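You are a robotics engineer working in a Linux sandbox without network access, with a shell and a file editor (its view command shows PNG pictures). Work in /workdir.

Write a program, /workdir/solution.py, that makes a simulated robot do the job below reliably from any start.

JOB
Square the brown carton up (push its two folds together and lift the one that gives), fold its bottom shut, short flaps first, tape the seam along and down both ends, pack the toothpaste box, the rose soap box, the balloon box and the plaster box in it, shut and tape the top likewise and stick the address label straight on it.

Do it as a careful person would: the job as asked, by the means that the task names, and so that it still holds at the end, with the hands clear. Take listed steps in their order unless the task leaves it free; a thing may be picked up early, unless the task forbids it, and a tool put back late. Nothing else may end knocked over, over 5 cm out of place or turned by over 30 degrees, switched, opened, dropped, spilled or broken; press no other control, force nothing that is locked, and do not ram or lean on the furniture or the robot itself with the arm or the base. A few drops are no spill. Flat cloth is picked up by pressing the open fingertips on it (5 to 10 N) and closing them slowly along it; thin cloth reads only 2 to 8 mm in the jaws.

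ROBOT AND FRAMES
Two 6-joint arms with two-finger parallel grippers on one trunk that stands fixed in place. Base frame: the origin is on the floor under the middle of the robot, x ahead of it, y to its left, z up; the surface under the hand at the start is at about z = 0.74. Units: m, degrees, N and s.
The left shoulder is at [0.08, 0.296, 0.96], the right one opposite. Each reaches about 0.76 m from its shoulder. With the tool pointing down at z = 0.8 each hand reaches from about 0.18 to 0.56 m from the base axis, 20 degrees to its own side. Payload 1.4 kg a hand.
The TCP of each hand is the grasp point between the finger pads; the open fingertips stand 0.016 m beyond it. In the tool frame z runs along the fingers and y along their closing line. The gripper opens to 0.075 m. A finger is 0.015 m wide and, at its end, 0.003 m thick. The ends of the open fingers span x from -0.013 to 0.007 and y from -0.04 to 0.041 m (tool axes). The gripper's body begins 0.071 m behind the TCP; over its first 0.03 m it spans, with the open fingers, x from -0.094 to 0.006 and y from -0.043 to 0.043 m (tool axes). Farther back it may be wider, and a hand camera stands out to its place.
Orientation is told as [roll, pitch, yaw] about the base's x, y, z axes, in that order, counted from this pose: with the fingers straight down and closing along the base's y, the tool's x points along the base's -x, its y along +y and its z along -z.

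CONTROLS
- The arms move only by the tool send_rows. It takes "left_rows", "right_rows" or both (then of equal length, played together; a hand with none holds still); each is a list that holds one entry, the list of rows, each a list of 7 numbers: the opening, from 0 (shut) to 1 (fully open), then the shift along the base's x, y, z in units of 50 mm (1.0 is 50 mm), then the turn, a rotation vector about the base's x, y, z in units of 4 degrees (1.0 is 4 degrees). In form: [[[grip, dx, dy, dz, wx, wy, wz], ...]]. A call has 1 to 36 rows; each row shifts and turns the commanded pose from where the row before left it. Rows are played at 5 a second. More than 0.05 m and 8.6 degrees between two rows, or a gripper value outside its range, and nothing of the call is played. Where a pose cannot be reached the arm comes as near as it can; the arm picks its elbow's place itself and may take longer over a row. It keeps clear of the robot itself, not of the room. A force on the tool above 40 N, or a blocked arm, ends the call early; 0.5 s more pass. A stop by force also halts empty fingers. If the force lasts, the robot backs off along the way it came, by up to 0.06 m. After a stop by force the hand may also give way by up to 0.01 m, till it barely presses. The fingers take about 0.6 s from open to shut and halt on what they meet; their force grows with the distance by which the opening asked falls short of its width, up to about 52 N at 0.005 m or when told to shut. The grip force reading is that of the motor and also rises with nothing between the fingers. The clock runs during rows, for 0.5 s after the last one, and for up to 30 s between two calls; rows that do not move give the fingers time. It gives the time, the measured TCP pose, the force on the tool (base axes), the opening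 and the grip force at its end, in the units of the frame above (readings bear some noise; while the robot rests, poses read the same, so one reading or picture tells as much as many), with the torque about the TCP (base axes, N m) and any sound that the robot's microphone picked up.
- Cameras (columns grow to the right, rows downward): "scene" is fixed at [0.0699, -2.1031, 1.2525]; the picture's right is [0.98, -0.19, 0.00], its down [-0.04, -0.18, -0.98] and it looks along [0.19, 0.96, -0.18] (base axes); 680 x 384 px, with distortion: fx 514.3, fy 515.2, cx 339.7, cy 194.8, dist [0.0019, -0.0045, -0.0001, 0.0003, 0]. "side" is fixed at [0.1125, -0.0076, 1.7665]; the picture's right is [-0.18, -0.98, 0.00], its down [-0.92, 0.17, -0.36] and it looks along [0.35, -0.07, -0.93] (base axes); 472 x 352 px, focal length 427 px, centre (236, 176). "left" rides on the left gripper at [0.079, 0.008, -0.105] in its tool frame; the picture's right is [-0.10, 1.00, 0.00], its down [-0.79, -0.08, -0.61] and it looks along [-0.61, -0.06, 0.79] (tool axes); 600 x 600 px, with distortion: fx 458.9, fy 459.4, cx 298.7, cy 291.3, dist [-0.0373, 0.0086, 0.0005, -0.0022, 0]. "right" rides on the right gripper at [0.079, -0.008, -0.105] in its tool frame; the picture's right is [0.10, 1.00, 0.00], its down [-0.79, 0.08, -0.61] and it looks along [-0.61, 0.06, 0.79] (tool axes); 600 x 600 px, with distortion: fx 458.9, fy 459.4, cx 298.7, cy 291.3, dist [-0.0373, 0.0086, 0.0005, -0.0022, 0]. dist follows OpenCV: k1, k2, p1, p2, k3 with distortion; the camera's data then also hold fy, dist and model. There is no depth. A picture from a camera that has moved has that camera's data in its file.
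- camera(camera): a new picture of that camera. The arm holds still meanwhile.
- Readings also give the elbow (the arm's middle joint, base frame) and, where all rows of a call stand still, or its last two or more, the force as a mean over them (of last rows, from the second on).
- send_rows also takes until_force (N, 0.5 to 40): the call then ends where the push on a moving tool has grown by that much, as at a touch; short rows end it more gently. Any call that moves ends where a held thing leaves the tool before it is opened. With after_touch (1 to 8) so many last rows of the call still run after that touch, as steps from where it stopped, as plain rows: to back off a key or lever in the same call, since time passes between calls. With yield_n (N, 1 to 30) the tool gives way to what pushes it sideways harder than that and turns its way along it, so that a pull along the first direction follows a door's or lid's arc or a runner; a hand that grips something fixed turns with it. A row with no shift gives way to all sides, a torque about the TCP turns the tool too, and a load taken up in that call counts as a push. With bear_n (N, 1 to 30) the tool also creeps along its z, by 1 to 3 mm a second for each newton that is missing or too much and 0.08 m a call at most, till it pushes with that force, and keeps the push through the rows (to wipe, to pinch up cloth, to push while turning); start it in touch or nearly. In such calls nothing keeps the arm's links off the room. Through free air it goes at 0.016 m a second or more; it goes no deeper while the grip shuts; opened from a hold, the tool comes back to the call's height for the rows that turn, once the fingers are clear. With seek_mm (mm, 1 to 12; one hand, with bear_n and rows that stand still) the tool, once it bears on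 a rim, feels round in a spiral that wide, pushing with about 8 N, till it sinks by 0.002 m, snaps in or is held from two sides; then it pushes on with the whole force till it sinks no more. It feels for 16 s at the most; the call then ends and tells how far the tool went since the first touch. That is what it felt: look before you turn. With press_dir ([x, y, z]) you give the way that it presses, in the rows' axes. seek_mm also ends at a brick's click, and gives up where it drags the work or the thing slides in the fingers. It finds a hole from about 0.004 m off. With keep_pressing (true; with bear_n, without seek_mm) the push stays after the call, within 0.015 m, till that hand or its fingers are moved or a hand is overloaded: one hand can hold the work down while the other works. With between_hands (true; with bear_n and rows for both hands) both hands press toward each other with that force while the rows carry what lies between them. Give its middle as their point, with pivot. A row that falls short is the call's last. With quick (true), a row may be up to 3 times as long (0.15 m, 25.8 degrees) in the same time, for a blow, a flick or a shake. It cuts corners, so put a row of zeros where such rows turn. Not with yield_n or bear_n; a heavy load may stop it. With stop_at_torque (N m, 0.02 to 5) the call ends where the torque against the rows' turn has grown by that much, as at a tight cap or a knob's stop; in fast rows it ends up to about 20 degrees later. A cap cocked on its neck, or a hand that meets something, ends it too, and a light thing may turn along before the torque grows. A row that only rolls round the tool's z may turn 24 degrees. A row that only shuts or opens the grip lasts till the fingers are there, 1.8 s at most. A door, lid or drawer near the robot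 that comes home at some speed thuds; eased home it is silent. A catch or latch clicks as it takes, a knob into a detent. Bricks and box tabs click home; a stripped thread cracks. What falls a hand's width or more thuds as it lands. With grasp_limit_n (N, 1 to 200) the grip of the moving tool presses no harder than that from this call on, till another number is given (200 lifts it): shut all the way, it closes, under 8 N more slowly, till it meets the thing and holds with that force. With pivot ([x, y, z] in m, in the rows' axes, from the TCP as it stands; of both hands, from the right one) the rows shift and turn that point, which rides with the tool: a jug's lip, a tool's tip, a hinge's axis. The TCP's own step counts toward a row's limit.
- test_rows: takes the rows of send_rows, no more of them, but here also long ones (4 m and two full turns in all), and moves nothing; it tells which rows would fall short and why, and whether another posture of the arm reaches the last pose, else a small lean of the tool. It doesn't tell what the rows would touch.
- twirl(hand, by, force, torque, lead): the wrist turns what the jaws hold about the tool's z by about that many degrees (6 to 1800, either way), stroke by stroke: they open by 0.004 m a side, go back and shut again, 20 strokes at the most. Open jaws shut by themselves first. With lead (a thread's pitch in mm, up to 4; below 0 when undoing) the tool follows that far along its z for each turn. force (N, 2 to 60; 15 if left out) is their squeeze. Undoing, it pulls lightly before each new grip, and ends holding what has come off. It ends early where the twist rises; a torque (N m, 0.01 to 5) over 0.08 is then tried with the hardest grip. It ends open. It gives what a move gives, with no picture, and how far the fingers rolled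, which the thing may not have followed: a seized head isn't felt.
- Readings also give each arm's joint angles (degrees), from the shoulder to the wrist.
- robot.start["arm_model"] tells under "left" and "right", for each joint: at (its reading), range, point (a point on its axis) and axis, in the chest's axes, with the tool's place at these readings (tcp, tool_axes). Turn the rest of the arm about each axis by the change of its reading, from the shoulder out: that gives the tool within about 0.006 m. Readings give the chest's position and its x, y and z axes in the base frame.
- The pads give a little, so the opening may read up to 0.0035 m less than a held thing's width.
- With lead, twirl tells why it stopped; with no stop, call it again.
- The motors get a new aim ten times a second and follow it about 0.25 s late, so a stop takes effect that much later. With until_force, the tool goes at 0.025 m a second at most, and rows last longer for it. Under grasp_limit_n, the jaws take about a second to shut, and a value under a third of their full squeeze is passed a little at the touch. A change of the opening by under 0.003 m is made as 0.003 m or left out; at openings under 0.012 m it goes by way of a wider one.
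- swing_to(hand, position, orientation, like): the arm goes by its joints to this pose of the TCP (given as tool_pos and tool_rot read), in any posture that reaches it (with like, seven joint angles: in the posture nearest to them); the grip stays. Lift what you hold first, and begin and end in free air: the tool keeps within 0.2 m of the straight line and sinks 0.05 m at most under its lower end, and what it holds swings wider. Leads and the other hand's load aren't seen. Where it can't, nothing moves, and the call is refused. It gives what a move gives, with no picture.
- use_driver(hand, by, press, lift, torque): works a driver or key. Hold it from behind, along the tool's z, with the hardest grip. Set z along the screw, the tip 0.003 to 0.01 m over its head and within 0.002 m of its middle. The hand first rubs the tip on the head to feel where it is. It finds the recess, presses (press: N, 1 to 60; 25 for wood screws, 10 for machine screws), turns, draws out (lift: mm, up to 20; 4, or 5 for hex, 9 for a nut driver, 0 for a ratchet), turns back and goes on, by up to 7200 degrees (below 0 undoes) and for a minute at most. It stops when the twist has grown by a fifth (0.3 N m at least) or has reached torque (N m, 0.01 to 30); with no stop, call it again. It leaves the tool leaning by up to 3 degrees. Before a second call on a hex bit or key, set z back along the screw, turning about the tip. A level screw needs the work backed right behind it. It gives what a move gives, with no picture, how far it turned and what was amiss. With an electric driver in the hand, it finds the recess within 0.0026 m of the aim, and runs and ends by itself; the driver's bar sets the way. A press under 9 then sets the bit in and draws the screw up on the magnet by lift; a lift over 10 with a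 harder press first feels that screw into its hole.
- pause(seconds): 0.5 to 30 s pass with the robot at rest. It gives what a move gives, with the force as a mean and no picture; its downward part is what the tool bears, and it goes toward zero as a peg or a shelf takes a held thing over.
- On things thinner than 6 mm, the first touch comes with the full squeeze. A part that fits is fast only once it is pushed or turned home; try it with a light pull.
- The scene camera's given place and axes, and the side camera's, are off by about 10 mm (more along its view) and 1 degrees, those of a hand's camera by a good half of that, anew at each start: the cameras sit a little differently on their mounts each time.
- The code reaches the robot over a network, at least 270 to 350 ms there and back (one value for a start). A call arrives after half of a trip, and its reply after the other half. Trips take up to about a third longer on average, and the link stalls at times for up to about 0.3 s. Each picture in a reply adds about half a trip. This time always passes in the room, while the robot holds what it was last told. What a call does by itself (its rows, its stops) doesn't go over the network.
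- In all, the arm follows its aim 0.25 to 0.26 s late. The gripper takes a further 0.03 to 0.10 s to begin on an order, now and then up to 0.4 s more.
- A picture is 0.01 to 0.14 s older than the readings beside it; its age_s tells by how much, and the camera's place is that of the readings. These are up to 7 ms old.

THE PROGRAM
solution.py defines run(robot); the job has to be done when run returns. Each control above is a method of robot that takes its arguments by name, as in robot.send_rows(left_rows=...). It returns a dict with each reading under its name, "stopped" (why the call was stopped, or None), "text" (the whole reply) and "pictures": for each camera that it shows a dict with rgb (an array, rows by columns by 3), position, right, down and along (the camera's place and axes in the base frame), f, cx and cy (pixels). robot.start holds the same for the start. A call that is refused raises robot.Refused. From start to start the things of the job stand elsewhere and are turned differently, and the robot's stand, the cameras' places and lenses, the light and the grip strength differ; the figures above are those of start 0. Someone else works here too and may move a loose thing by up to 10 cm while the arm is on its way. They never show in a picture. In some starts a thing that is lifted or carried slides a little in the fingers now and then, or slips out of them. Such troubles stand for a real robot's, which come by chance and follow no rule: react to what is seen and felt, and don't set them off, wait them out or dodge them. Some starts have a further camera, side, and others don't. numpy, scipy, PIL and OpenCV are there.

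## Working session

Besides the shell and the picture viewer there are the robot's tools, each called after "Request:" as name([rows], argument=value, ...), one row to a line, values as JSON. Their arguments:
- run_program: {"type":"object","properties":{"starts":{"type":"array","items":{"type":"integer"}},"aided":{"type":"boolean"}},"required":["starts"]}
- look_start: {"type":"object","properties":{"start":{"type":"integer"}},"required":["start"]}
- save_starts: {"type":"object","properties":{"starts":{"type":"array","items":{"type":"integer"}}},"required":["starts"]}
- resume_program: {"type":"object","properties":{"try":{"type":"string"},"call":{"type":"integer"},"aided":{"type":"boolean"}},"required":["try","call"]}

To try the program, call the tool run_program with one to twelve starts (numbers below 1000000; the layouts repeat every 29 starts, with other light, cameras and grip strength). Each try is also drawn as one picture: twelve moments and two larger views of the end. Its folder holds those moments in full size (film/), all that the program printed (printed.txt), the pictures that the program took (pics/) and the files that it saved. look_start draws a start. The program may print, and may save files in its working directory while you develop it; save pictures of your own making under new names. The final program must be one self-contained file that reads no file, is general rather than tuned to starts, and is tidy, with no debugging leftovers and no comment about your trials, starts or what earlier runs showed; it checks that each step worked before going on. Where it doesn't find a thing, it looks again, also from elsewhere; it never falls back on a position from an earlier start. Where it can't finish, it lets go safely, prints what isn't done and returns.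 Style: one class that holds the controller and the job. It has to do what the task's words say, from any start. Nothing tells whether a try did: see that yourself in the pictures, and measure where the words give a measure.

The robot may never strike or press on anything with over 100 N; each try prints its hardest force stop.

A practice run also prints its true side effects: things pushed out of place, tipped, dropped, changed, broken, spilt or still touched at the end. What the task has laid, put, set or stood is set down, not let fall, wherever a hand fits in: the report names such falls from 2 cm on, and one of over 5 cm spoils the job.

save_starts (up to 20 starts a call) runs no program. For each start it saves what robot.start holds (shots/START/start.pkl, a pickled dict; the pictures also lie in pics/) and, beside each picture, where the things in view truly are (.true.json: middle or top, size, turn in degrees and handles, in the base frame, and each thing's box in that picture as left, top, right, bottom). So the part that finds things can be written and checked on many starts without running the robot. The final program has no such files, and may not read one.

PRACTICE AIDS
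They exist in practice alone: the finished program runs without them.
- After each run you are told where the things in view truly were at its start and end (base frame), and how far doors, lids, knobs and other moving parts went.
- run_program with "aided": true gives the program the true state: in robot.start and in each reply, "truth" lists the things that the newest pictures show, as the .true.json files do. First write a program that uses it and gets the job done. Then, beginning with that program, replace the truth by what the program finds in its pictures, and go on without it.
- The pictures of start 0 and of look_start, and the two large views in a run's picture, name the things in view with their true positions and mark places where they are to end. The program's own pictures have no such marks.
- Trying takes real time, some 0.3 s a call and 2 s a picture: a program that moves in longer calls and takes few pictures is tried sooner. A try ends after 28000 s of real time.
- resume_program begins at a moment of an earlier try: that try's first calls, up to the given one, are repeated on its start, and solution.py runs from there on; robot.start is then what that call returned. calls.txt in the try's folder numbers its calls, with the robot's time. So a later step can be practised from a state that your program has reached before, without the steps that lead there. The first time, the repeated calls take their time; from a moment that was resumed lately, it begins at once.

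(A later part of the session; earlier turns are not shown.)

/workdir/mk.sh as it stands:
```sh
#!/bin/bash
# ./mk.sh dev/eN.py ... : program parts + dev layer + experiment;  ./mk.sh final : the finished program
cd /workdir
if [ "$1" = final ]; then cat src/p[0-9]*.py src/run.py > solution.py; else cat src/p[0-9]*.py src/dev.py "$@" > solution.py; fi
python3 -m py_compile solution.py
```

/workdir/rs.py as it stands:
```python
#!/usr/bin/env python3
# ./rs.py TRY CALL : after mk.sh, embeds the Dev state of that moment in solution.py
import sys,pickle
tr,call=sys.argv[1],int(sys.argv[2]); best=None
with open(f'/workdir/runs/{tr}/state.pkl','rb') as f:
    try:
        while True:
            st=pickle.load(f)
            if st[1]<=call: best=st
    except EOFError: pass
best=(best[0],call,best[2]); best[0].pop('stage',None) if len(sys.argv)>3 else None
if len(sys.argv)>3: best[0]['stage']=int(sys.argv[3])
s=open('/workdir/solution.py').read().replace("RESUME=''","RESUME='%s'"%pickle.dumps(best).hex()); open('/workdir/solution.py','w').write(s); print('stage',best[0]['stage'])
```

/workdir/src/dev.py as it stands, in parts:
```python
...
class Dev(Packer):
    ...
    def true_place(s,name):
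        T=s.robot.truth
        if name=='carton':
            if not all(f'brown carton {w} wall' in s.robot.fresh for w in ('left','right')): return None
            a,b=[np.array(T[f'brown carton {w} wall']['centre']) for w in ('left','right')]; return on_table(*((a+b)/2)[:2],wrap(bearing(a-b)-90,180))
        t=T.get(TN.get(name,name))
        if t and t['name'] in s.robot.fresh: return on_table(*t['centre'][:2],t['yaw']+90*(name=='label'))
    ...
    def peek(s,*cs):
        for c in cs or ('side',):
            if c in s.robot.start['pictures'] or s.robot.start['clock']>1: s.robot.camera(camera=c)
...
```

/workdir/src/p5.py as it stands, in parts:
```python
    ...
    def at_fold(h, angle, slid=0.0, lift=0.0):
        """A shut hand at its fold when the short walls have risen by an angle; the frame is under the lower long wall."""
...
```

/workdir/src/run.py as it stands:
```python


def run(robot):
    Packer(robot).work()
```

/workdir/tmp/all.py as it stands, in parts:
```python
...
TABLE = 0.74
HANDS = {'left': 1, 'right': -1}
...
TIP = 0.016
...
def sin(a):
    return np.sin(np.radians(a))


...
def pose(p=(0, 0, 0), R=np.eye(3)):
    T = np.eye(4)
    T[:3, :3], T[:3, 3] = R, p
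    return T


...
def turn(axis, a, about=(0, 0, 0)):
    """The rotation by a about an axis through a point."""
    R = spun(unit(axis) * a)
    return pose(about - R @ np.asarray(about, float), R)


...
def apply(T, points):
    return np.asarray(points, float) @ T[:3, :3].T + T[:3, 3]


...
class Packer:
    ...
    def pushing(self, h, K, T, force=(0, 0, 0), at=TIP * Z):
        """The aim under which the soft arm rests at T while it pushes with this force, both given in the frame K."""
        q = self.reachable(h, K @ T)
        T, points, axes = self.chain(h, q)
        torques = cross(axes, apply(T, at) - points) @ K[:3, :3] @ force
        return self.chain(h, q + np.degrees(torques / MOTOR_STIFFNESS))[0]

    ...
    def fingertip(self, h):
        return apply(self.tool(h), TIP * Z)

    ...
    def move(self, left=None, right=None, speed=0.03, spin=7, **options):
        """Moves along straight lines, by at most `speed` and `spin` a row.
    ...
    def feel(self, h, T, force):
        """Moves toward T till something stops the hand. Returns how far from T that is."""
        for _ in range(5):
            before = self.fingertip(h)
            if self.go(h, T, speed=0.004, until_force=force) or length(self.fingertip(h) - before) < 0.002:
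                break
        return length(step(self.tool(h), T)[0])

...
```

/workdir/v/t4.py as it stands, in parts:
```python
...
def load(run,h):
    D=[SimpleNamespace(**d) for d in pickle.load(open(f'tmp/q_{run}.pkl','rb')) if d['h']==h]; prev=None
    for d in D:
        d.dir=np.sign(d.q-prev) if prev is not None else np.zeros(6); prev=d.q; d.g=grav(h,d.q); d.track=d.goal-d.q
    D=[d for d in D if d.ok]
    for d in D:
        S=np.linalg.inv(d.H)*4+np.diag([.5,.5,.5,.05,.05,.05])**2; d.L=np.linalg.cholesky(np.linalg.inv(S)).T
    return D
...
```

Request:
run_program(starts=[3], aided=true)

```text
start 3: the program ran to its end; ended at 296 s after 128 calls; force stops 1, the hardest at 40 N; side effects: sa carton is still touched; picture: runs/065_start3/film.png
truly, at the start (base frame, m): toothpaste box middle [0.31, 0.191, 0.756], turned 104.0 degrees; brown carton inside top [0.405, -0.005, 0.828], turned -90.0 degrees; rose soap box middle [0.419, 0.245, 0.755], turned 168.0 degrees; balloon box middle [0.351, 0.367, 0.758], turned 138.0 degrees; plaster box middle [0.335, -0.37, 0.753], turned -93.0 degrees; address label middle [0.535, 0.24, 0.815], turned -90.0 degrees; blue tape gun middle [0.484, -0.441, 0.769], turned 10.0 degrees; brown carton right bottom flap middle [0.36, -0.21, 0.745], turned to -0.0 degrees (shut 90.0, open 0.0); brown carton back bottom flap middle [0.356, -0.175, 0.752], turned to 0.0 degrees (shut 90.0, open 0.0); brown carton right wall middle [0.45, -0.21, 0.745], turned to 2.0 degrees (shut 90.0, open 0.0); brown carton back wall middle [0.45, -0.175, 0.752], turned to 178.0 degrees (shut 90.0, open 0.0); brown carton right top flap middle [0.54, -0.21, 0.745], turned to -0.0 degrees (shut 90.0,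 open 0.0); brown carton back top flap middle [0.544, -0.175, 0.752], turned to 0.0 degrees (shut 90.0, open 0.0)
truly, at the end (base frame, m): brown carton middle [0.45, -0.065, 0.743], turned -92.0 degrees; toothpaste box middle [0.443, 0.399, 0.756], turned -59.0 degrees; brown carton inside top [0.406, -0.064, 0.829], turned -92.0 degrees; rose soap box middle [0.543, 0.4, 0.755], turned -60.0 degrees; balloon box middle [0.351, 0.367, 0.758], turned 138.0 degrees; plaster box middle [0.441, -0.573, 0.753], turned -150.0 degrees; address label middle [0.535, 0.24, 0.815], turned -90.0 degrees; brown carton right wall middle [0.445, -0.27, 0.744], turned to 2.0 degrees (shut 90.0, open 0.0); brown carton left wall middle [0.451, -0.029, 0.75], turned to 2.0 degrees (shut 90.0, open 0.0); brown carton left bottom flap middle [0.361, -0.027, 0.75], turned to 0.3 degrees (shut 90.0, open 0.0); brown carton right bottom flap middle [0.355, -0.267, 0.744], turned to -0.1 degrees (shut 90.0, open 0.0); brown carton back wall middle [0.446, -0.234, 0.751], turned to 178.0 degrees (shut 90.0, open 0.0); brown carton right top flap middle [0.535, -0.272, 0.744], turned to -0.0 degrees (shut 90.0, open 0.0); brown carton back bottom flap middle [0.352, -0.232, 0.751], turned to 0.5 degrees (shut 90.0, open 0.0); brown carton front bottom flap middle [0.356, -0.062, 0.743], turned to 0.0 degrees (shut 90.0, open 0.0); brown carton left top flap middle [0.541, -0.032, 0.75], turned to 0.1 degrees (shut 90.0, open 0.0)
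truly, parts that move: brown carton right bottom flap turns from 90 (shut) to 0 (open) degrees: -0 at the start, -0.1 to -0 on the way, -0.1 at the end; brown carton back bottom flap turns from 90 (shut) to 0 (open) degrees: 0 at the start, 0 to 0.5 on the way, 0.5 at the end; brown carton right wall turns from 90 (shut) to 0 (open) degrees: 2 at the start, 2 to 2.2 on the way, 2 at the end; brown carton back wall turns from 90 (shut) to 0 (open) degrees: 178 at the start, 177.8 to 178 on the way, 178 at the end; brown carton right top flap turns from 90 (shut) to 0 (open) degrees: -0 at the start, -0 to -0 on the way, -0 at the end; brown carton back top flap turns from 90 (shut) to 0 (open) degrees: 0 at the start, 0 to 0 on the way, 0 at the end; brown carton left wall turns from 90 (shut) to 0 (open) degrees: 2 at the start, 2 to 2.2 on the way, 2 at the end; brown carton front top flap turns from 90 (shut) to 0 (open) degrees: 0 at the start, 0 to 0 on the way, 0 at the end
crash in square the carton up #126
```

```bash
cd /workdir; cut -c1-260 runs/065_start3/log.txt; cat tmp/j0.txt tmp/j1.txt | cut -c1-330
```

```text
== 0 find the things #0 t0
  cal 3531 [array([-0.2, -0.1, -0.1, -0.7, -0.1,  1.4]), array([ 0.4, -0.3, -0.5, -3.6,  1.2,  2.4])]
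   [ 270  800 -700  510] cart tape labe toot rose ball plas
== 1 make room #28 t61
   #67 tape gun [ 494 -443] 11 err [10 -2]0.7 sd 0.6 0.2 n 58 ev 1.00
== 2 square the carton up #77 t192
   #81 carton [458 -92] 0 err [ 8 -2]0.1 sd 0.3 0.1 n 298 ev 1.00
     form 88 [0 0 0 0] bbf:0 btf:0 fbf:0 lbf:0 rbf:-0 rtf:-0 rw:2
   #93 carton [ 451 -146] -1 err [7 0]-0.1 sd 0.2 0.1 n 426 ev 1.00
     form 88 [0 0 0 0] bbf:0 fbf:-0 ftf:0 lbf:0 ltf:0 rbf:-0 rw:2
   #97 carton [ 451 -148] -2 err [ 7 -2]-1.0 sd 0.6 0.3 n 83 ev 1.00
   #97 confirm carton 0 484 [ 1 -3] -0.9
   #104 rise l tip[442  64 743] F[1 8 2] w0 r tip[ 442 -332  838] F[  2 -13   3] w0 rw:2
   #111 carton [ 451 -149] -0 err ? sd 0.2 0.1 n 439 ev 1.00
     form 88 [0 0 0 0] bbf:0 btf:0 fbf:0 lbf:0 rbf:-0 rtf:-0 rw:2
   #115 carton [ 452 -148] -1 err [ 8 -2]-0.1 sd 0.3 0.1 n 373 ev 1.00
     form 88 [0 0 0 0] bbf:0 btf:0 fbf:0 lbf:0 rbf:-0 rw:2
   #119 carton [ 451 -146] -1 err [7 0]-0.5 sd 0.5 0.2 n 76 ev 1.00
   #119 confirm carton 0 480 [-1  2] -0.4
   STOP #126 stopped in row 14 (left hand): the force on the tool passed its limit at 40 N (the readings are from after the stop); th
Traceback (most recent call last):
  File "solution.py", line 1584, in guarded
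    try: act()
         ~~~^^
  File "solution.py", line 1111, in square_up
    self.open_tube(strength)
    ~~~~~~~~~~~~~~^^^^^^^^^^
  File "solution.py", line 1088, in open_tube
    rise(*[begin] + [a for a in (6, 12, 20, 30, 40) if a > begin])
    ~~~~^^^^^^^^^^^^^^^^^^^^^^^^^^^^^^^^^^^^^^^^^^^^^^^^^^^^^^^^^^
  File "solution.py", line 1079, in rise
    self.move([at('left', begin, push, 3.5) for push in pushes],
    ~~~~~~~~~^^^^^^^^^^^^^^^^^^^^^^^^^^^^^^^^^^^^^^^^^^^^^^^^^^^
  File "solution.py", line 529, in move
    return self.play({h: path[1:] for h, path in paths.items()}, **options)
           ~~~~~~~~~^^^^^^^^^^^^^^^^^^^^^^^^^^^^^^^^^^^^^^^^^^^^^^^^^^^^^^^
  File "solution.py", line 1540, in play
    ok=super().play(paths,**kw); s.save(); return ok
  File "solution.py", line 507, in play
    raise RuntimeError(self.reading['stopped'])
RuntimeError: stopped in row 14 (left hand): the force on the tool passed its limit at 40 N (the readings are from after the stop); the commanded pose is now the measured one

During handling of the above exception, another exception occurred:

Traceback (most recent call last):
  File "solution.py", line 1592, in drive
    if not s.attempt(what,lambda: guarded(act)): end='gave up: '+what; break
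           ~~~~~~~~~^^^^^^^^^^^^^^^^^^^^^^^^^^^
  File "solution.py", line 1481, in attempt
    act()
    ~~~^^
  File "solution.py", line 1592, in <lambda>
    if not s.attempt(what,lambda: guarded(act)): end='gave up: '+what; break
                                  ~~~~~~~^^^^^
  File "solution.py", line 1587, in guarded
    if not tries: raise ValueError(str(e))
                  ^^^^^^^^^^^^^^^^^^^^^^^^
ValueError: stopped in row 14 (left hand): the force on the tool passed its limit at 40 N (the readings are from after the stop); the commanded pose is now the measured one
crash in square the carton up #126
The label does not lie straight on the carton.
0
near 0.26 cpu 50 calls 391 pics 65 t 586
  stand it on en: arms -39 stand_up:1141; loads -31 stand_up:1141; r-reach -29 stand_up:1144
  fold the botto: arms -6 fold_flaps:1217; r-reach -4 shift:1170<fold_flaps:1177
  tape the botto: l-carton -4 lay_strip:1280<tape_seam:1316; l-reach -4 lay_strip:1279<tape_seam:1316
  pack the plast: r-reach -3 put:900<put:38
  fold the top s: arms -6 fold_flaps:1217
  tape the top: l-carton -4 lay_strip:1280<tape_seam:1316
The label does not lie straight on the carton.
2
near 0.37 cpu 45 calls 374 pics 64 t 572
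  stand it on en: r-reach -33 stand_up:1144
  fold the botto: arms -6 fold_flaps:1217; r-reach -5 shift:1170<fold_flaps:1177
  tape the botto: l-carton -7 lay_strip:1280<tape_seam:1316; l-reach -7 lay_strip:1279<tape_seam:1316
  pack the tooth: l-reach -7 put:900<put:38
  pack the rose : l-carton -5 put:895<put:38
  pack the plast: r-reach -4 put:900<put:38
  fold the top s: arms -6 fold_flaps:1217
  tape the top: l-carton -4 lay_strip:1280<tape_seam:1316
The label does not lie straight on the carton.
4
near 0.25 cpu 55 calls 389 pics 65 t 588
  stand it on en: r-reach -29 stand_up:1144
  fold the botto: arms -6 fold_flaps:1217; r-reach -4 shift:1170<fold_flaps:1177
  tape the botto: l-carton -4 lay_strip:1280<tape_seam:1316; l-reach -4 lay_strip:1279<tape_seam:1316
  pack the plast: r-reach -3 put:900<put:38
  fold the top s: arms -6 fold_flaps:1217
  tape the top: l-carton -4 lay_strip:1280<tape_seam:1316
The label does not lie straight on the carton.
6
near 0.26 cpu 53 calls 378 pics 64 t 583
  stand it on en: arms -23 stand_up:1141; loads -15 stand_up:1141; r-reach -29 stand_up:1144
  fold the botto: arms -6 fold_flaps:1217; r-reach -4 shift:1170<fold_flaps:1177
  tape the botto: l-carton -4 lay_strip:1280<tape_seam:1316; l-reach -4 lay_strip:1279<tape_seam:1316
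  pack the rose : l-carton -2 put:895<put:38; l-reach -5 put:900<put:38
  pack the plast: r-reach -3 put:900<put:38
  fold the top s: arms -6 fold_flaps:1217
  tape the top: l-carton -4 lay_strip:1280<tape_seam:1316
The label does not lie straight on the carton.
8
near 0.37 cpu 56 calls 396 pics 66 t 576
  stand it on en: arms -5 stand_up:1141; r-reach -33 stand_up:1144
  fold the botto: arms -6 fold_flaps:1217; r-reach -5 shift:1170<fold_flaps:1177
  tape the botto: l-carton -7 lay_strip:1280<tape_seam:1316; l-reach -7 lay_strip:1279<tape_seam:1316
  pack the tooth: l-reach -7 put:900<put:38
  pack the rose : l-carton -2 put:895<put:38; l-reach -9 put:900<put:38
  pack the plast: r-reach -4 put:900<put:38
  fold the top s: arms -6 fold_flaps:1217
  tape the top: l-carton -4 lay_strip:1280<tape_seam:1316
The label does not lie straight on the carton.
1
near 0.31 cpu 45 calls 375 pics 64 t 561
  stand it on en: r-reach -29 stand_up:1144
  fold the botto: arms -6 fold_flaps:1217; r-reach -4 shift:1170<fold_flaps:1177
  tape the botto: l-carton -4 lay_strip:1280<tape_seam:1316; l-reach -4 lay_strip:1279<tape_seam:1316
  pack the rose : l-carton -2 put:895<put:38; l-reach -5 put:900<put:38
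  pack the plast: r-reach -3 put:900<put:38
  fold the top s: arms -6 fold_flaps:1217
  tape the top: l-carton -4 lay_strip:1280<tape_seam:1316
The label does not lie straight on the carton.
3
near 0.25 cpu 51 calls 397 pics 66 t 587
  stand it on en: r-reach -29 stand_up:1144
  fold the botto: arms -6 fold_flaps:1217; r-reach -4 shift:1170<fold_flaps:1177
  tape the botto: l-carton -4 lay_strip:1280<tape_seam:1316; l-reach -4 lay_strip:1279<tape_seam:1316
  pack the rose : l-carton -2 put:895<put:38; l-reach -5 put:900<put:38
  pack the plast: r-reach -3 put:900<put:38
  fold the top s: arms -6 fold_flaps:1217
  tape the top: l-carton -4 lay_strip:1280<tape_seam:1316
The label does not lie straight on the carton.
5
near 0.20 cpu 56 calls 379 pics 64 t 602
  stand it on en: arms -32 stand_up:1141; loads -24 stand_up:1141; r-reach -29 stand_up:1144
  fold the botto: arms -6 fold_flaps:1217; r-reach -4 shift:1170<fold_flaps:1177
  tape the botto: l-carton -4 lay_strip:1280<tape_seam:1316; l-reach -4 lay_strip:1279<tape_seam:1316
  pack the rose : l-carton -2 put:895<put:38; l-reach -5 put:900<put:38
  pack the plast: r-reach -3 put:900<put:38
  fold the top s: arms -6 fold_flaps:1217
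  tape the top: l-carton -4 lay_strip:1280<tape_seam:1316
  put the tape g: r-carton -16 set_jaws:535<put:899; r-reach -52 travel:594<put:890
The label does not lie straight on the carton.
7
near 0.26 cpu 52 calls 378 pics 64 t 581
  stand it on en: r-reach -29 stand_up:1144
  fold the botto: arms -6 fold_flaps:1217; r-reach -4 shift:1170<fold_flaps:1177
  tape the botto: l-carton -4 lay_strip:1280<tape_seam:1316; l-reach -4 lay_strip:1279<tape_seam:1316
  pack the tooth: l-reach -5 put:900<put:38
  pack the rose : l-carton -2 put:895<put:38; l-reach -5 put:900<put:38
  pack the ballo: l-reach -6 put:900<put:38
  pack the plast: r-reach -3 put:900<put:38
  fold the top s: arms -6 fold_flaps:1217
  tape the top: l-carton -4 lay_strip:1280<tape_seam:1316
The label does not lie straight on the carton.
9
near 0.31 cpu 50 calls 376 pics 64 t 559
  make room: r-plast -2 feel:35<take:869
  stand it on en: r-reach -29 stand_up:1144
  fold the botto: arms -6 fold_flaps:1217; r-reach -4 shift:1170<fold_flaps:1177
  tape the botto: l-carton -4 lay_strip:1280<tape_seam:1316; l-reach -4 lay_strip:1279<tape_seam:1316
  pack the rose : l-carton -2 put:895<put:38; l-reach -5 put:900<put:38
  pack the plast: r-reach -3 put:900<put:38
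  fold the top s: arms -6 fold_flaps:1217
  tape the top: l-carton -4 lay_strip:1280<tape_seam:1316
```

View /workdir/runs/065_start3/film.png

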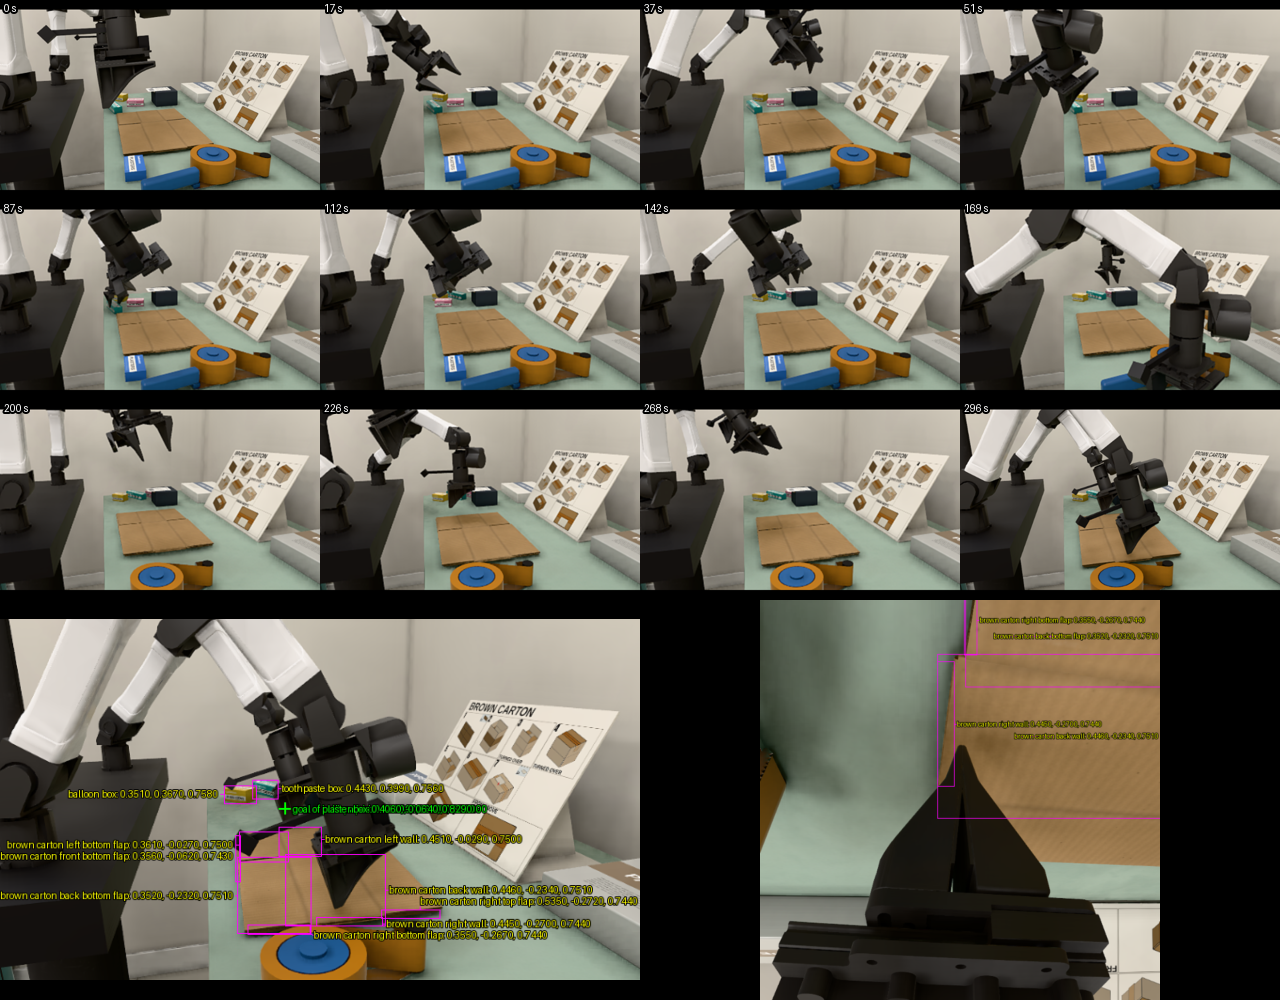

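```bash
cd /workdir && cat > tmp/rd.py <<'EOF'
import pickle,sys,numpy as np
np.set_printoptions(suppress=True,linewidth=200,precision=1)
def recs(run):
    with open(f'/workdir/runs/{run}/replies.pkl','rb') as f:
        try:
            while True: yield pickle.load(f)
        except EOFError: pass
if __name__=='__main__':
    a,b=map(int,sys.argv[2:4])
    for n,name,kw,r in recs(sys.argv[1]):
        if a<=n<=b and 'left_force' in r:
            print(n,name,{k:(len(v[0]) if k.endswith('rows') else v) for k,v in kw.items()},*[f"{h[0]} {np.round(np.array(r[h+'_tool_pos'])*1000).astype(int)} {np.array(r[h+'_tool_rot'])} F{np.round(r[h+'_force']).astype(int)} w{r[h+'_gripper_width']*1000:.0f}" for h in ('left','right')],(r['stopped'] or '')[:30])
EOF
python3 tmp/rd.py 065_start3 96 126 | cut -c1-230; sed -n 1,61p dev/st.py | grep -n "def square" -A32 | cut -c1-260; head -5 runs/065_start3/calls.txt; sed -n 98,100p runs/065_start3/calls.txt | cut -c1-150
```

```text
98 send_rows {'left_rows': 2, 'right_rows': 2} l [431  82 769] [-20.2 -13.8   3.1] F[0 0 1] w0 r [ 427 -368  768] [  2.7 -12.4   1. ] F[0 0 0] w0 
99 send_rows {'left_rows': 7, 'until_force': 5} l [430  81 757] [-20.4 -13.6   3. ] F[1 0 0] w0 r [ 427 -368  768] [  2.7 -12.5   1. ] F[-1  0  1] w0 stopped in row 5 (left hand): 
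100 send_rows {'left_rows': 4, 'until_force': 5} l [430  82 757] [-20.4 -13.4   3.1] F[-1  1  1] w0 r [ 427 -368  768] [  2.7 -12.5   0.9] F[-1  0  0] w0 stopped in row 2 (left hand): 
101 send_rows {'right_rows': 7, 'until_force': 5} l [430  82 757] [-20.4 -13.4   3.1] F[ 0  1 -1] w0 r [ 425 -369  754] [  2.7 -12.3   0.8] F[0 0 2] w0 stopped in row 6 (right hand):
102 send_rows {'right_rows': 4, 'until_force': 5} l [429  82 757] [-20.4 -13.4   3.1] F[2 0 1] w0 r [ 425 -369  754] [  3.  -11.9   0.7] F[2 0 2] w0 stopped in row 2 (right hand):
103 send_rows {'left_rows': 6, 'right_rows': 6} l [431  63 760] [-21.7 -13.7   2.8] F[ 1 10  4] w0 r [ 428 -349  756] [  4.3 -12.5   1.3] F[ 0 -9 -1] w0 
104 send_rows {'left_rows': 18, 'right_rows': 18} l [429  68 757] [-20.  -13.8   2.9] F[1 8 2] w0 r [ 429 -330  852] [ -3.1 -12.2   3.3] F[  2 -13   3] w0 
106 send_rows {'right_rows': 13} l [428  64 757] [-20.8 -13.5   2.6] F[-1  5  2] w0 r [ 428 -351  756] [  3.6 -11.9   1.2] F[-1 -4  1] w0 
107 send_rows {'left_rows': 4, 'right_rows': 4} l [434  80 820] [-20.3 -13.9   3.4] F[ 1  0 -1] w0 r [ 426 -369  815] [  3.3 -12.1   0.7] F[-2  0  0] w0 
108 send_rows {'right_rows': 12} l [434  80 819] [-20.4 -13.9   3.4] F[0 0 0] w0 r [ 376 -306  988] [-7.6  2.8 80.3] F[-1  0 -1] w75 
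110 send_rows {'left_rows': 9} l [ 248  108 1055] [-16.  -21.8 -29. ] F[ 0  0 -1] w75 r [ 377 -306  988] [-7.7  2.8 80.3] F[-1  0  0] w75 
112 send_rows {'right_rows': 9} l [ 247  108 1056] [-16.  -21.8 -29. ] F[ 0 -1  1] w75 r [ 378 -145 1031] [ -5.9  32.1 137.5] F[ 0 -1  0] w75 
114 send_rows {'left_rows': 9} l [325 120 980] [ 23.8 -18.8 -90.8] F[1 1 0] w75 r [ 378 -145 1031] [ -5.9  32.1 137.5] F[0 0 0] w75 
116 send_rows {'left_rows': 13} l [434  78 814] [-20.3 -13.8   3. ] F[-1  0  0] w27 r [ 378 -145 1031] [ -5.9  32.1 137.5] F[ 0 -1  1] w75 
117 send_rows {'right_rows': 19} l [435  77 814] [-20.3 -14.    2.9] F[ 1 -1 -1] w1 r [ 427 -372  814] [  3.3 -12.2   0.9] F[-1  0  0] w0 
120 send_rows {'left_rows': 2, 'right_rows': 2} l [434  78 769] [-20.3 -14.    2.9] F[-2  0  1] w1 r [ 427 -372  770] [  3.2 -12.2   0.9] F[0 0 2] w0 
121 send_rows {'left_rows': 7, 'until_force': 5} l [432  77 757] [-20.6 -13.8   2.8] F[-1  1  1] w1 r [ 427 -372  770] [  3.2 -12.2   0.9] F[ 0  0 -1] w0 stopped in row 6 (left hand): 
122 send_rows {'left_rows': 4, 'until_force': 5} l [432  76 757] [-20.6 -13.8   2.7] F[1 0 2] w1 r [ 427 -372  770] [  3.2 -12.2   0.9] F[ 0 -1  0] w0 stopped in row 2 (left hand): 
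123 send_rows {'right_rows': 8, 'until_force': 5} l [432  77 757] [-20.6 -13.8   3. ] F[0 1 1] w1 r [ 426 -372  754] [  3.2 -12.2   0.9] F[0 0 2] w0 stopped in row 7 (right hand):
124 send_rows {'right_rows': 3, 'until_force': 5} l [432  77 757] [-20.6 -13.8   3. ] F[0 0 1] w1 r [ 426 -372  754] [  3.2 -12.1   0.9] F[1 1 2] w0 stopped in row 2 (right hand):
125 send_rows {'left_rows': 6, 'right_rows': 6} l [432  60 760] [-21.8 -13.7   2.8] F[-2 10  2] w0 r [ 428 -352  755] [  4.1 -12.    0.8] F[ 0 -9 -1] w0 
126 send_rows {'left_rows': 21, 'right_rows': 21} l [429  64 757] [-19.8 -13.8   1.5] F[0 0 2] w1 r [ 427 -352  778] [  2.3 -12.4   3. ] F[0 0 0] w0 stopped in row 14 (left hand):
1:def square(c,robot,top=141):
2-    c.pic('side')
3-    t=c.truth['brown carton inside']; u=hv(t['yaw']+180); v=np.cross(u,ez)
4-    O=np.array(t['top'])+0.045*v; O[2]=0.74
5-    P=lambda U,V,Z: O+U*u+V*v+Z*ez
6-    yaw=t['yaw']+90
7-    def tip(h,p,R,F=0,D=0):
8-        a,b=loaded(h,p-0.016*R[:,2],R,F*u*(1 if h=='right' else -1)-D*ez,p); return a,b,0
9-    def zt(h): p,R=c.pose(h); return (p+0.016*R[:,2])[2]-0.74
10-    RL=lambda r: about(v,-r)@rot(0,-15,yaw); RR=lambda r: about(v,r)@rot(0,-15,yaw)
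11-    rl,rr=20,2
12-    c.swing(left=tip('left',P(0.135,-0.01,0.10),RL(rl)),right=tip('right',P(-0.305,-0.01,0.10),RR(rr)))
13-    c.go(left=tip('left',P(0.135,-0.01,0.015),RL(rl)),right=tip('right',P(-0.305,-0.01,0.015),RR(rr)))
14-    c.go(left=tip('left',P(0.135,-0.01,-0.01),RL(rl)),until_force=5,v=0.003); zl=zt('left')
15-    c.go(right=tip('right',P(-0.305,-0.01,-0.01),RR(rr)),until_force=5,v=0.003); zr=zt('right'); print(zl,zr)
16-    c.go(left=tip('left',P(0.126,-0.01,zl),RL(rl),0,0),right=tip('right',P(-0.296,-0.01,zr),RR(rr),0,0),v=0.01)
17-    def fold(th,sh,F,D=0):
18-        r=np.radians(th); a=np.interp(th,[0,85,108],[12,18,42]); d=np.interp(th,[0,45,108,150],[.008,.015,.015,.004])
19-        return tip('right',P(-0.123-0.17*np.cos(r)-.0035*np.sin(r)-sh-d*np.sin(np.radians(a)),-0.01,zr+.002+0.17*np.sin(r)-d*np.cos(np.radians(a))),RR(14-a),F,D)
20-    for F in (8,18):
21-        c.go(left=tip('left',P(0.123,-0.01,zl),RL(rl),F,4),right=tip('right',P(-0.293,-0.01,zr),RR(rr),F,0),v=0.008,w=3,tag=f'F{F}')
22-    for th,F in ((6,18),(12,16),(20,13),(30,9),(45,6),(60,4),(72,3)):
23-        c.go(left=tip('left',P(0.123,-0.01,zl),RL(rl),F,3),right=fold(th,0,F,F*np.sin(np.radians(th))*.4),v=0.008,w=3,tag=f'th{th}'); c.tr('right wall','inside')
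24-    lean=lambda th,sh,roll: tip('left',P(0.126-sh-.03/np.tan(np.radians(th)),-0.01,zl+.03),RL(roll),2)
25-    c.go(left=lean(72,0,rl),v=.005); c.tr('right wall','inside')
26-    for th,sh,roll in ((75,.05,22),(85,.1,32),(95,.13,40),(108,.14,48)):
27-        c.go(left=lean(th,sh,roll),right=fold(th,sh,2,1),v=0.008,w=3,tag=f'th{th}'); c.tr('right wall','inside')
28-    c.pic('side')
29-    c.go(left=[tip('left',P(0.05,-0.01,zl+0.07),RL(48)),tip('left',P(0.16,-0.01,0.15),RL(20))]); c.tr('right wall','inside')
30-    for th in (120,132,top):
31-        c.go(right=fold(th,sh,0,2),v=0.008,w=3,tag=f'th{th}'); c.tr('right wall','inside')
32-    c.pic('side')
33-    c.go(right=[fold(th,sh,0) for th in (120,100,80)],v=0.01); c.tr('right wall','inside')
1 4.7 s send_rows
2 5.0 s camera
3 10.2 s send_rows
4 10.5 s camera
5 13.6 s send_rows
98 237.9 s send_rows
99 239.8 s send_rows
100 241.3 s send_rows
```

```bash
cd /workdir && cat > dev/f3.py <<'EOF'
def probe(c,configs,forces=(11,15,20,26)):
    c.peek(); bias=pose(c.places['carton'][:3,3]-c.true_place('carton')[:3,3]); floor=dict.fromkeys(HANDS,0.)
    def at(h,a,push=0,down=0,off=0,z=0):
        T=pose((dx,HANDS[h]*off,floor[h]+z))@c.at_fold(h,a); p=apply(T,TIP*Z)
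        T=turn(X,-(rl-20) if h=='left' else rr-2,p)@T
        return c.pushing(h,O,T,(0,-HANDS[h]*push,-down))
    first=True
    for rl,rr,dl,dr,dx in configs:
        res=[]
        for F in forces:
            P=c.true_place('carton')
            if P is not None: O=bias@P@pose(.085*Y)
            c.move(**{h:at(h,2,off=.012,z=.008) for h in HANDS})
            if first:
                for h in HANDS: c.feel(h,at(h,2,off=.012,z=-.012),5); floor[h]=c.fingertip(h)[2]-TABLE
                first=False; print(floor)
            c.move([at('left',2,0,dl,.008),at('left',2,6,dl),at('left',2,F,dl)],[at('right',2,0,dr,.008),at('right',2,6,dr),at('right',2,F,dr)],speed=.008,spin=3)
            a=c.at('left')+c.at('right')
            c.move(right=[at('right',6,F),at('right',11,F,.4*F*sin(11))],speed=.008,spin=3); c.peek(); rw=c.robot.truth['brown carton right wall']['now']
            print('  ',F,a,'|',c.at('left'),c.at('right'),rw); res.append(f'{F}:{rw:.0f}')
            c.move([at('left',2,5,dl)]*2+[at('left',2,off=.012,z=.003)],[at('right',6,5),at('right',2,4),at('right',2,off=.012,z=.003)],speed=.01); c.peek()
            if rw>5: break
        print('CFG',rl,rr,dl,dr,dx,*res)
def run(robot):
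    c=Dev(robot); out=sys.stdout; sys.stdout=open('log.txt','w',buffering=1)
    try: probe(c,[(20,2,4,0,0),(28,2,4,0,0),(20,9,4,0,0),(28,9,4,0,0),(20,-6,4,0,0),(28,-6,4,0,0),(14,2,4,0,0),(28,20,4,2,0),(6,28,4,3,0)])
    except Exception: traceback.print_exc(file=sys.stdout)
EOF
./mk.sh dev/f3.py && ./rs.py 065_start3 97; cat tmp/j0.txt tmp/j1.txt | grep -v "label does\|fold the\|tape the\|pack the.*reach -[0-9] put:900<put:38$" | cut -c1-250 | tail -n +22
```

```text
stage 2
  make room: r-tape  -8 take:872<take:36
  stand it on en: arms -30 stand_up:1141; loads -22 stand_up:1141; r-reach -29 stand_up:1144
1
near 0.31 cpu 45 calls 375 pics 64 t 561
  stand it on en: r-reach -29 stand_up:1144
3
near 0.25 cpu 51 calls 397 pics 66 t 587
  stand it on en: r-reach -29 stand_up:1144
5
near 0.20 cpu 56 calls 379 pics 64 t 602
  stand it on en: arms -32 stand_up:1141; loads -24 stand_up:1141; r-reach -29 stand_up:1144
  put the tape g: r-carton -16 set_jaws:535<put:899; r-reach -52 travel:594<put:890
7
near 0.26 cpu 52 calls 378 pics 64 t 581
  stand it on en: r-reach -29 stand_up:1144
9
near 0.31 cpu 50 calls 376 pics 64 t 559
  make room: r-plast -2 feel:35<take:869
  stand it on en: r-reach -29 stand_up:1144
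11
near 0.35 cpu 51 calls 378 pics 64 t 578
  stand it on en: arms -8 stand_up:1141; loads -0 stand_up:1141; r-reach -29 stand_up:1144
13
near 0.26 cpu 53 calls 388 pics 65 t 582
  stand it on en: r-reach -29 stand_up:1144
```

Request:
resume_program(try="065_start3", call=97, aided=true)

```text
start 3: the program ran to its end; ended at 556 s after 199 calls; force stops 1, the hardest at 50 N; side effects: sa label feed is still touched; picture: runs/066_start3/film.png
truly, at the start (base frame, m): toothpaste box middle [0.31, 0.191, 0.756], turned 104.0 degrees; brown carton inside top [0.405, -0.005, 0.828], turned -90.0 degrees; rose soap box middle [0.419, 0.245, 0.755], turned 168.0 degrees; balloon box middle [0.351, 0.367, 0.758], turned 138.0 degrees; plaster box middle [0.335, -0.37, 0.753], turned -93.0 degrees; address label middle [0.535, 0.24, 0.815], turned -90.0 degrees; blue tape gun middle [0.484, -0.441, 0.769], turned 10.0 degrees; brown carton right bottom flap middle [0.36, -0.21, 0.745], turned to -0.0 degrees (shut 90.0, open 0.0); brown carton back bottom flap middle [0.356, -0.175, 0.752], turned to 0.0 degrees (shut 90.0, open 0.0); brown carton right wall middle [0.45, -0.21, 0.745], turned to 2.0 degrees (shut 90.0, open 0.0); brown carton back wall middle [0.45, -0.175, 0.752], turned to 178.0 degrees (shut 90.0, open 0.0); brown carton right top flap middle [0.54, -0.21, 0.745], turned to -0.0 degrees (shut 90.0, open 0.0); brown carton back top flap middle [0.544, -0.175, 0.752], turned to 0.0 degrees (shut 90.0, open 0.0)
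truly, at the end (base frame, m): toothpaste box middle [0.443, 0.399, 0.756], turned -59.0 degrees; brown carton inside top [0.434, 0.153, 0.828], turned -111.0 degrees; rose soap box middle [0.543, 0.4, 0.755], turned -60.0 degrees; balloon box middle [0.351, 0.367, 0.758], turned 138.0 degrees; plaster box middle [0.441, -0.573, 0.753], turned -150.0 degrees; address label middle [0.568, 0.303, 0.815], turned -114.0 degrees; brown carton left wall middle [0.488, 0.171, 0.749], turned to 2.0 degrees (shut 90.0, open 0.0); brown carton left bottom flap middle [0.403, 0.202, 0.749], turned to 0.0 degrees (shut 90.0, open 0.0); brown carton right wall middle [0.403, -0.054, 0.745], turned to 2.0 degrees (shut 90.0, open 0.0); brown carton front bottom flap middle [0.387, 0.171, 0.742], turned to 0.2 degrees (shut 90.0, open 0.0); label feeder middle [0.592, 0.293, 0.777], turned -114.0 degrees; brown carton right bottom flap middle [0.319, -0.023, 0.745], turned to -0.1 degrees (shut 90.0, open 0.0); brown carton left top flap middle [0.572, 0.139, 0.749], turned to 0.0 degrees (shut 90.0, open 0.0); brown carton back wall middle [0.416, -0.021, 0.752], turned to 178.0 degrees (shut 90.0, open 0.0); brown carton right top flap middle [0.488, -0.086, 0.745], turned to 0.2 degrees (shut 90.0, open 0.0); brown carton front top flap middle [0.563, 0.105, 0.742], turned to 0.2 degrees (shut 90.0, open 0.0)
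truly, parts that move: brown carton right bottom flap turns from 90 (shut) to 0 (open) degrees: -0 at the start, -0.1 to 0.1 on the way, -0.1 at the end; brown carton back bottom flap turns from 90 (shut) to 0 (open) degrees: 0 at the start, 0 to 0.4 on the way, 0.4 at the end; brown carton right wall turns from 90 (shut) to 0 (open) degrees: 2 at the start, 2 to 10.8 on the way, 2 at the end; brown carton back wall turns from 90 (shut) to 0 (open) degrees: 178 at the start, 169.2 to 178 on the way, 178 at the end; brown carton right top flap turns from 90 (shut) to 0 (open) degrees: -0 at the start, -0 to 0.2 on the way, 0.2 at the end; brown carton back top flap turns from 90 (shut) to 0 (open) degrees: 0 at the start, 0 to 0.1 on the way, 0.1 at the end; brown carton left wall turns from 90 (shut) to 0 (open) degrees: 2 at the start, 2 to 10.8 on the way, 2 at the end; brown carton front top flap turns from 90 (shut) to 0 (open) degrees: 0 at the start, 0 to 0.3 on the way, 0.2 at the end
```

```bash
cd /workdir; cut -c1-200 runs/066_start3/log.txt | head -60
```

```text
{'left': np.float64(0.003263080268143037), 'right': np.float64(0.00018614141672168572)}
   11 l tip[438  60 743] F[-1 11  2] w0r tip[ 440 -348  741] F[ -1 -10   0] w0 | l tip[438  60 743] F[ 0 10  3] w0 r tip[ 439 -346  764] F[ -1 -11   1] w0 2.0
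   15 l tip[440  59 745] F[ 1 14  4] w0r tip[ 437 -348  741] F[  0 -17   3] w0 | l tip[441  58 746] F[ 0 15  4] w0 r tip[ 436 -346  766] F[  2 -16  -1] w0 2.0
   20 l tip[438  59 744] F[-4 20  5] w0r tip[ 438 -343  742] F[ -1 -17   1] w0 | l tip[438  59 744] F[-2 21  5] w0 r tip[ 437 -340  765] F[ -1 -18   1] w0 10.0
CFG 20 2 4 0 0 11:2 15:2 20:10
   11 l tip[441  63 745] F[-1 13  8] w0r tip[ 439 -344  742] F[  0 -11   2] w0 | l tip[441  64 744] F[ 0 12  6] w0 r tip[ 438 -343  766] F[ 0 -9  0] w0 2.0
   15 l tip[440  64 744] F[ 0 15  5] w0r tip[ 439 -341  743] F[  1 -14  -1] w0 | l tip[440  64 744] F[-1 16  4] w0 r tip[ 439 -339  765] F[ -1 -14   0] w0 2.0
   20 l tip[440  64 746] F[ 0 18  4] w0r tip[ 440 -339  743] F[  1 -19  -1] w0 | l tip[440  64 746] F[ 1 19  4] w0 r tip[ 440 -338  767] F[ -1 -19   1] w0 2.0
   26 l tip[439  62 746] F[ 0 25  5] w0r tip[ 441 -336  743] F[  1 -25   0] w0 | l tip[439  62 746] F[ 0 26  4] w0 r tip[ 444 -333  767] F[  2 -25   4] w0 10.6
CFG 28 2 4 0 0 11:2 15:2 20:2 26:11
   11 l tip[442  67 745] F[-2 10  3] w0r tip[ 443 -340  743] F[  0 -10   0] w0 | l tip[442  68 745] F[-1 11  1] w0 r tip[ 441 -339  768] F[  0 -10   0] w0 2.0
   15 l tip[442  68 744] F[-1 13  0] w0r tip[ 440 -337  744] F[ -1 -12   0] w0 | l tip[442  68 743] F[-1 14 -1] w0 r tip[ 442 -336  767] F[  1 -14  -1] w0 2.0
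   20 l tip[441  66 745] F[ 1 17  0] w0r tip[ 441 -336  744] F[  2 -19   0] w0 | l tip[441  66 745] F[ 2 16 -1] w0 r tip[ 442 -333  768] F[  1 -18   1] w0 10.8
CFG 20 9 4 0 0 11:2 15:2 20:11
   11 l tip[443  70 746] F[-1  9  2] w0r tip[ 441 -338  743] F[-1 -9  0] w0 | l tip[443  70 746] F[ 0 11  0] w0 r tip[ 443 -337  766] F[  0 -11   0] w0 2.0
   15 l tip[443  69 746] F[ 0 13  4] w0r tip[ 441 -336  742] F[ -2 -15   0] w0 | l tip[443  69 746] F[ 1 13  2] w0 r tip[ 441 -336  765] F[  0 -13  -1] w0 2.0
   20 l tip[442  68 747] F[-3 18  0] w0r tip[ 440 -333  742] F[  1 -18  -1] w0 | l tip[441  69 746] F[ 0 18  0] w0 r tip[ 443 -332  766] F[  0 -17  -1] w0 2.0
   26 l tip[440  68 748] F[ 1 23  0] w0r tip[ 439 -330  743] F[ -2 -24   1] w0 | l tip[440  68 748] F[ 2 25  3] w0 r tip[ 441 -329  767] F[  1 -24   0] w0 2.0
CFG 28 9 4 0 0 11:2 15:2 20:2 26:2
   11 l tip[439  71 746] F[0 9 3] w0r tip[ 440 -339  741] F[ -3 -11   4] w0 | l tip[439  72 746] F[ 0 11  2] w0 r tip[ 439 -337  764] F[  0 -11  -1] w0 2.0
   15 l tip[441  71 746] F[ 1 14  2] w0r tip[ 440 -336  741] F[ -1 -14   1] w0 | l tip[440  72 745] F[ 2 14  2] w0 r tip[ 441 -334  764] F[ -1 -14   0] w0 2.0
   20 l tip[440  73 747] F[-2 18  3] w0r tip[ 439 -332  741] F[  0 -20   4] w0 | l tip[439  73 747] F[-1 19  1] w0 r tip[ 439 -330  765] F[  0 -20   0] w0 2.0
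   26 l tip[439  73 748] F[-2 26  2] w0r tip[ 437 -327  740] F[ -2 -25   1] w0 | l tip[439  73 748] F[ 0 24  3] w0 r tip[ 438 -325  764] F[  1 -25   2] w0 9.7
CFG 20 -6 4 0 0 11:2 15:2 20:2 26:10
   11 l tip[438  79 745] F[-1 12  2] w0r tip[ 437 -331  742] F[  0 -11   2] w0 | l tip[438  79 745] F[-1 11  2] w0 r tip[ 436 -330  765] F[ -1 -10  -1] w0 2.0
   15 l tip[440  80 746] F[ 1 14  1] w0r tip[ 439 -327  742] F[  2 -13   2] w0 | l tip[440  80 746] F[ 0 14  1] w0 r tip[ 436 -325  766] F[  0 -14   0] w0 2.0
   20 l tip[440  81 747] F[-1 18  4] w0r tip[ 435 -324  741] F[ -2 -19   0] w0 | l tip[440  81 747] F[-1 20  2] w0 r tip[ 436 -322  767] F[  2 -20   0] w0 2.0
   26 l tip[440  81 748] F[ 3 24  0] w0r tip[ 433 -319  741] F[  0 -24   1] w0 | l tip[441  82 748] F[ 1 24  2] w0 r tip[ 435 -316  765] F[ -1 -26   2] w0 10.5
CFG 28 -6 4 0 0 11:2 15:2 20:2 26:10
   11 l tip[442  59 757] F[-2  0  0] w0r tip[ 430 -295  746] F[1 0 0] w0 | l tip[443  58 758] F[-1  1 -1] w0 r tip[ 429 -292  769] F[1 0 0] w0 2.0
   15 l tip[449 133 746] F[-2 14  1] w0r tip[ 428 -272  743] F[ -2 -13   2] w0 | l tip[448 133 746] F[ 0 13 -1] w0 r tip[ 427 -271  765] F[ -1 -13  -1] w0 2.0
   20 l tip[449 131 747] F[ 2 17  1] w0r tip[ 425 -271  743] F[ -1 -18  -1] w0 | l tip[449 131 747] F[ 2 18 -2] w0 r tip[ 426 -269  767] F[ -2 -19   0] w0 2.0
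   26 l tip[447 129 747] F[ 0 24  0] w0r tip[ 429 -268  743] F[ -2 -25   1] w0 | l tip[446 129 747] F[ 0 23  0] w0 r tip[ 430 -266  767] F[ -1 -24   2] w0 10.1
CFG 14 2 4 0 0 11:2 15:2 20:2 26:10
   11 l tip[452 131 759] F[-12  17  29] w0r tip[ 424 -252  752] F[0 0 1] w0 | l tip[452 131 759] F[-11  17  27] w1 r tip[ 425 -249  776] F[1 0 0] w0 2.0
   15 l tip[449 137 768] F[-15  16  28] w0r tip[ 420 -217  759] F[ 1  0 -2] w0 | l tip[449 137 768] F[-15  16  28] w0 r tip[ 423 -214  783] F[0 1 0] w0 2.0
   20 l tip[455 141 773] F[-7  8 13] w0r tip[ 422 -182  768] F[ 1  0 -1] w0 | l tip[455 141 774] F[-5  8 14] w0 r tip[ 423 -177  793] F[0 1 0] w0 2.0
   26 l tip[453 140 781] F[1 1 0] w0r tip[ 425 -146  779] F[-2 -1  0] w0 | l tip[453 140 781] F[0 0 0] w0 r tip[ 425 -144  805] F[ 0 -1 -1] w0 2.0
CFG 28 20 4 2 0 11:2 15:2 20:2 26:2
   11 l tip[478 191 751] F[0 0 1] w0r tip[ 420 -175  753] F[0 1 1] w0 | l tip[479 185 751] F[0 0 2] w0 r tip[ 422 -167  781] F[-1  0 -2] w0 2.0
   15 l tip[482 197 752] F[-3  0  0] w0r tip[ 404 -127  764] F[-1  1  0] w0 | l tip[483 196 752] F[-2  1  1] w0 r tip[ 407 -121  793] F[-1  0  1] w0 2.0
   STOP #296 stopped in row 6 (right hand): the force on the tool passed its limit at 50 N (the readings are from after the stop); th
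Traceback (most recent call last):
  File "solution.py", line 1635, in run
    try: probe(c,[(20,2,4,0,0),(28,2,4,0,0),(20,9,4,0,0),(28,9,4,0,0),(20,-6,4,0,0),(28,-6,4,0,0),(14,2,4,0,0),(28,20,4,2,0),(6,28,4,3,0)])
         ~~~~~^^^^^^^^^^^^^^^^^^^^^^^^^^^^^^^^^^^^^^^^^^^^^^^^^^^^^^^^^^^^^^^^^^^^^^^^^^^^^^^^^^^^^^^^^^^^^^^^^^^^^^^^^^^^^^^^^^^^^^^^^^^^^
  File "solution.py", line 1626, in probe
    c.move([at('left',2,0,dl,.008),at('left',2,6,dl),at('left',2,F,dl)],[at('right',2,0,dr,.008),at('right',2,6,dr),at('right',2,F,dr)],speed=.008,spin=3)
    ~~~~~~^^^^^^^^^^^^^^^^^^^^^^^^^^^^^^^^^^^^^^^^^^^^^^^^^^^^^^^^^^^^^^^^^^^^^^^^^^^^^^^^^^^^^^^^^^^^^^^^^^^^^^^^^^^^^^^^^^^^^^^^^^^^^^^^^^^^^^^^^^^^^^^^
  File "solution.py", line 529, in move
    return self.play({h: path[1:] for h, path in paths.items()}, **options)
           ~~~~~~~~~^^^^^^^^^^^^^^^^^^^^^^^^^^^^^^^^^^^^^^^^^^^^^^^^^^^^^^^
  File "solution.py", line 1540, in play
    ok=super().play(paths,**kw); s.save(); return ok
  File "solution.py", line 507, in play
    raise RuntimeError(self.reading['stopped'])
RuntimeError: stopped in row 6 (right hand): the force on the tool passed its limit at 50 N (the readings are from after the stop); the commanded pose is now the measured one
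```

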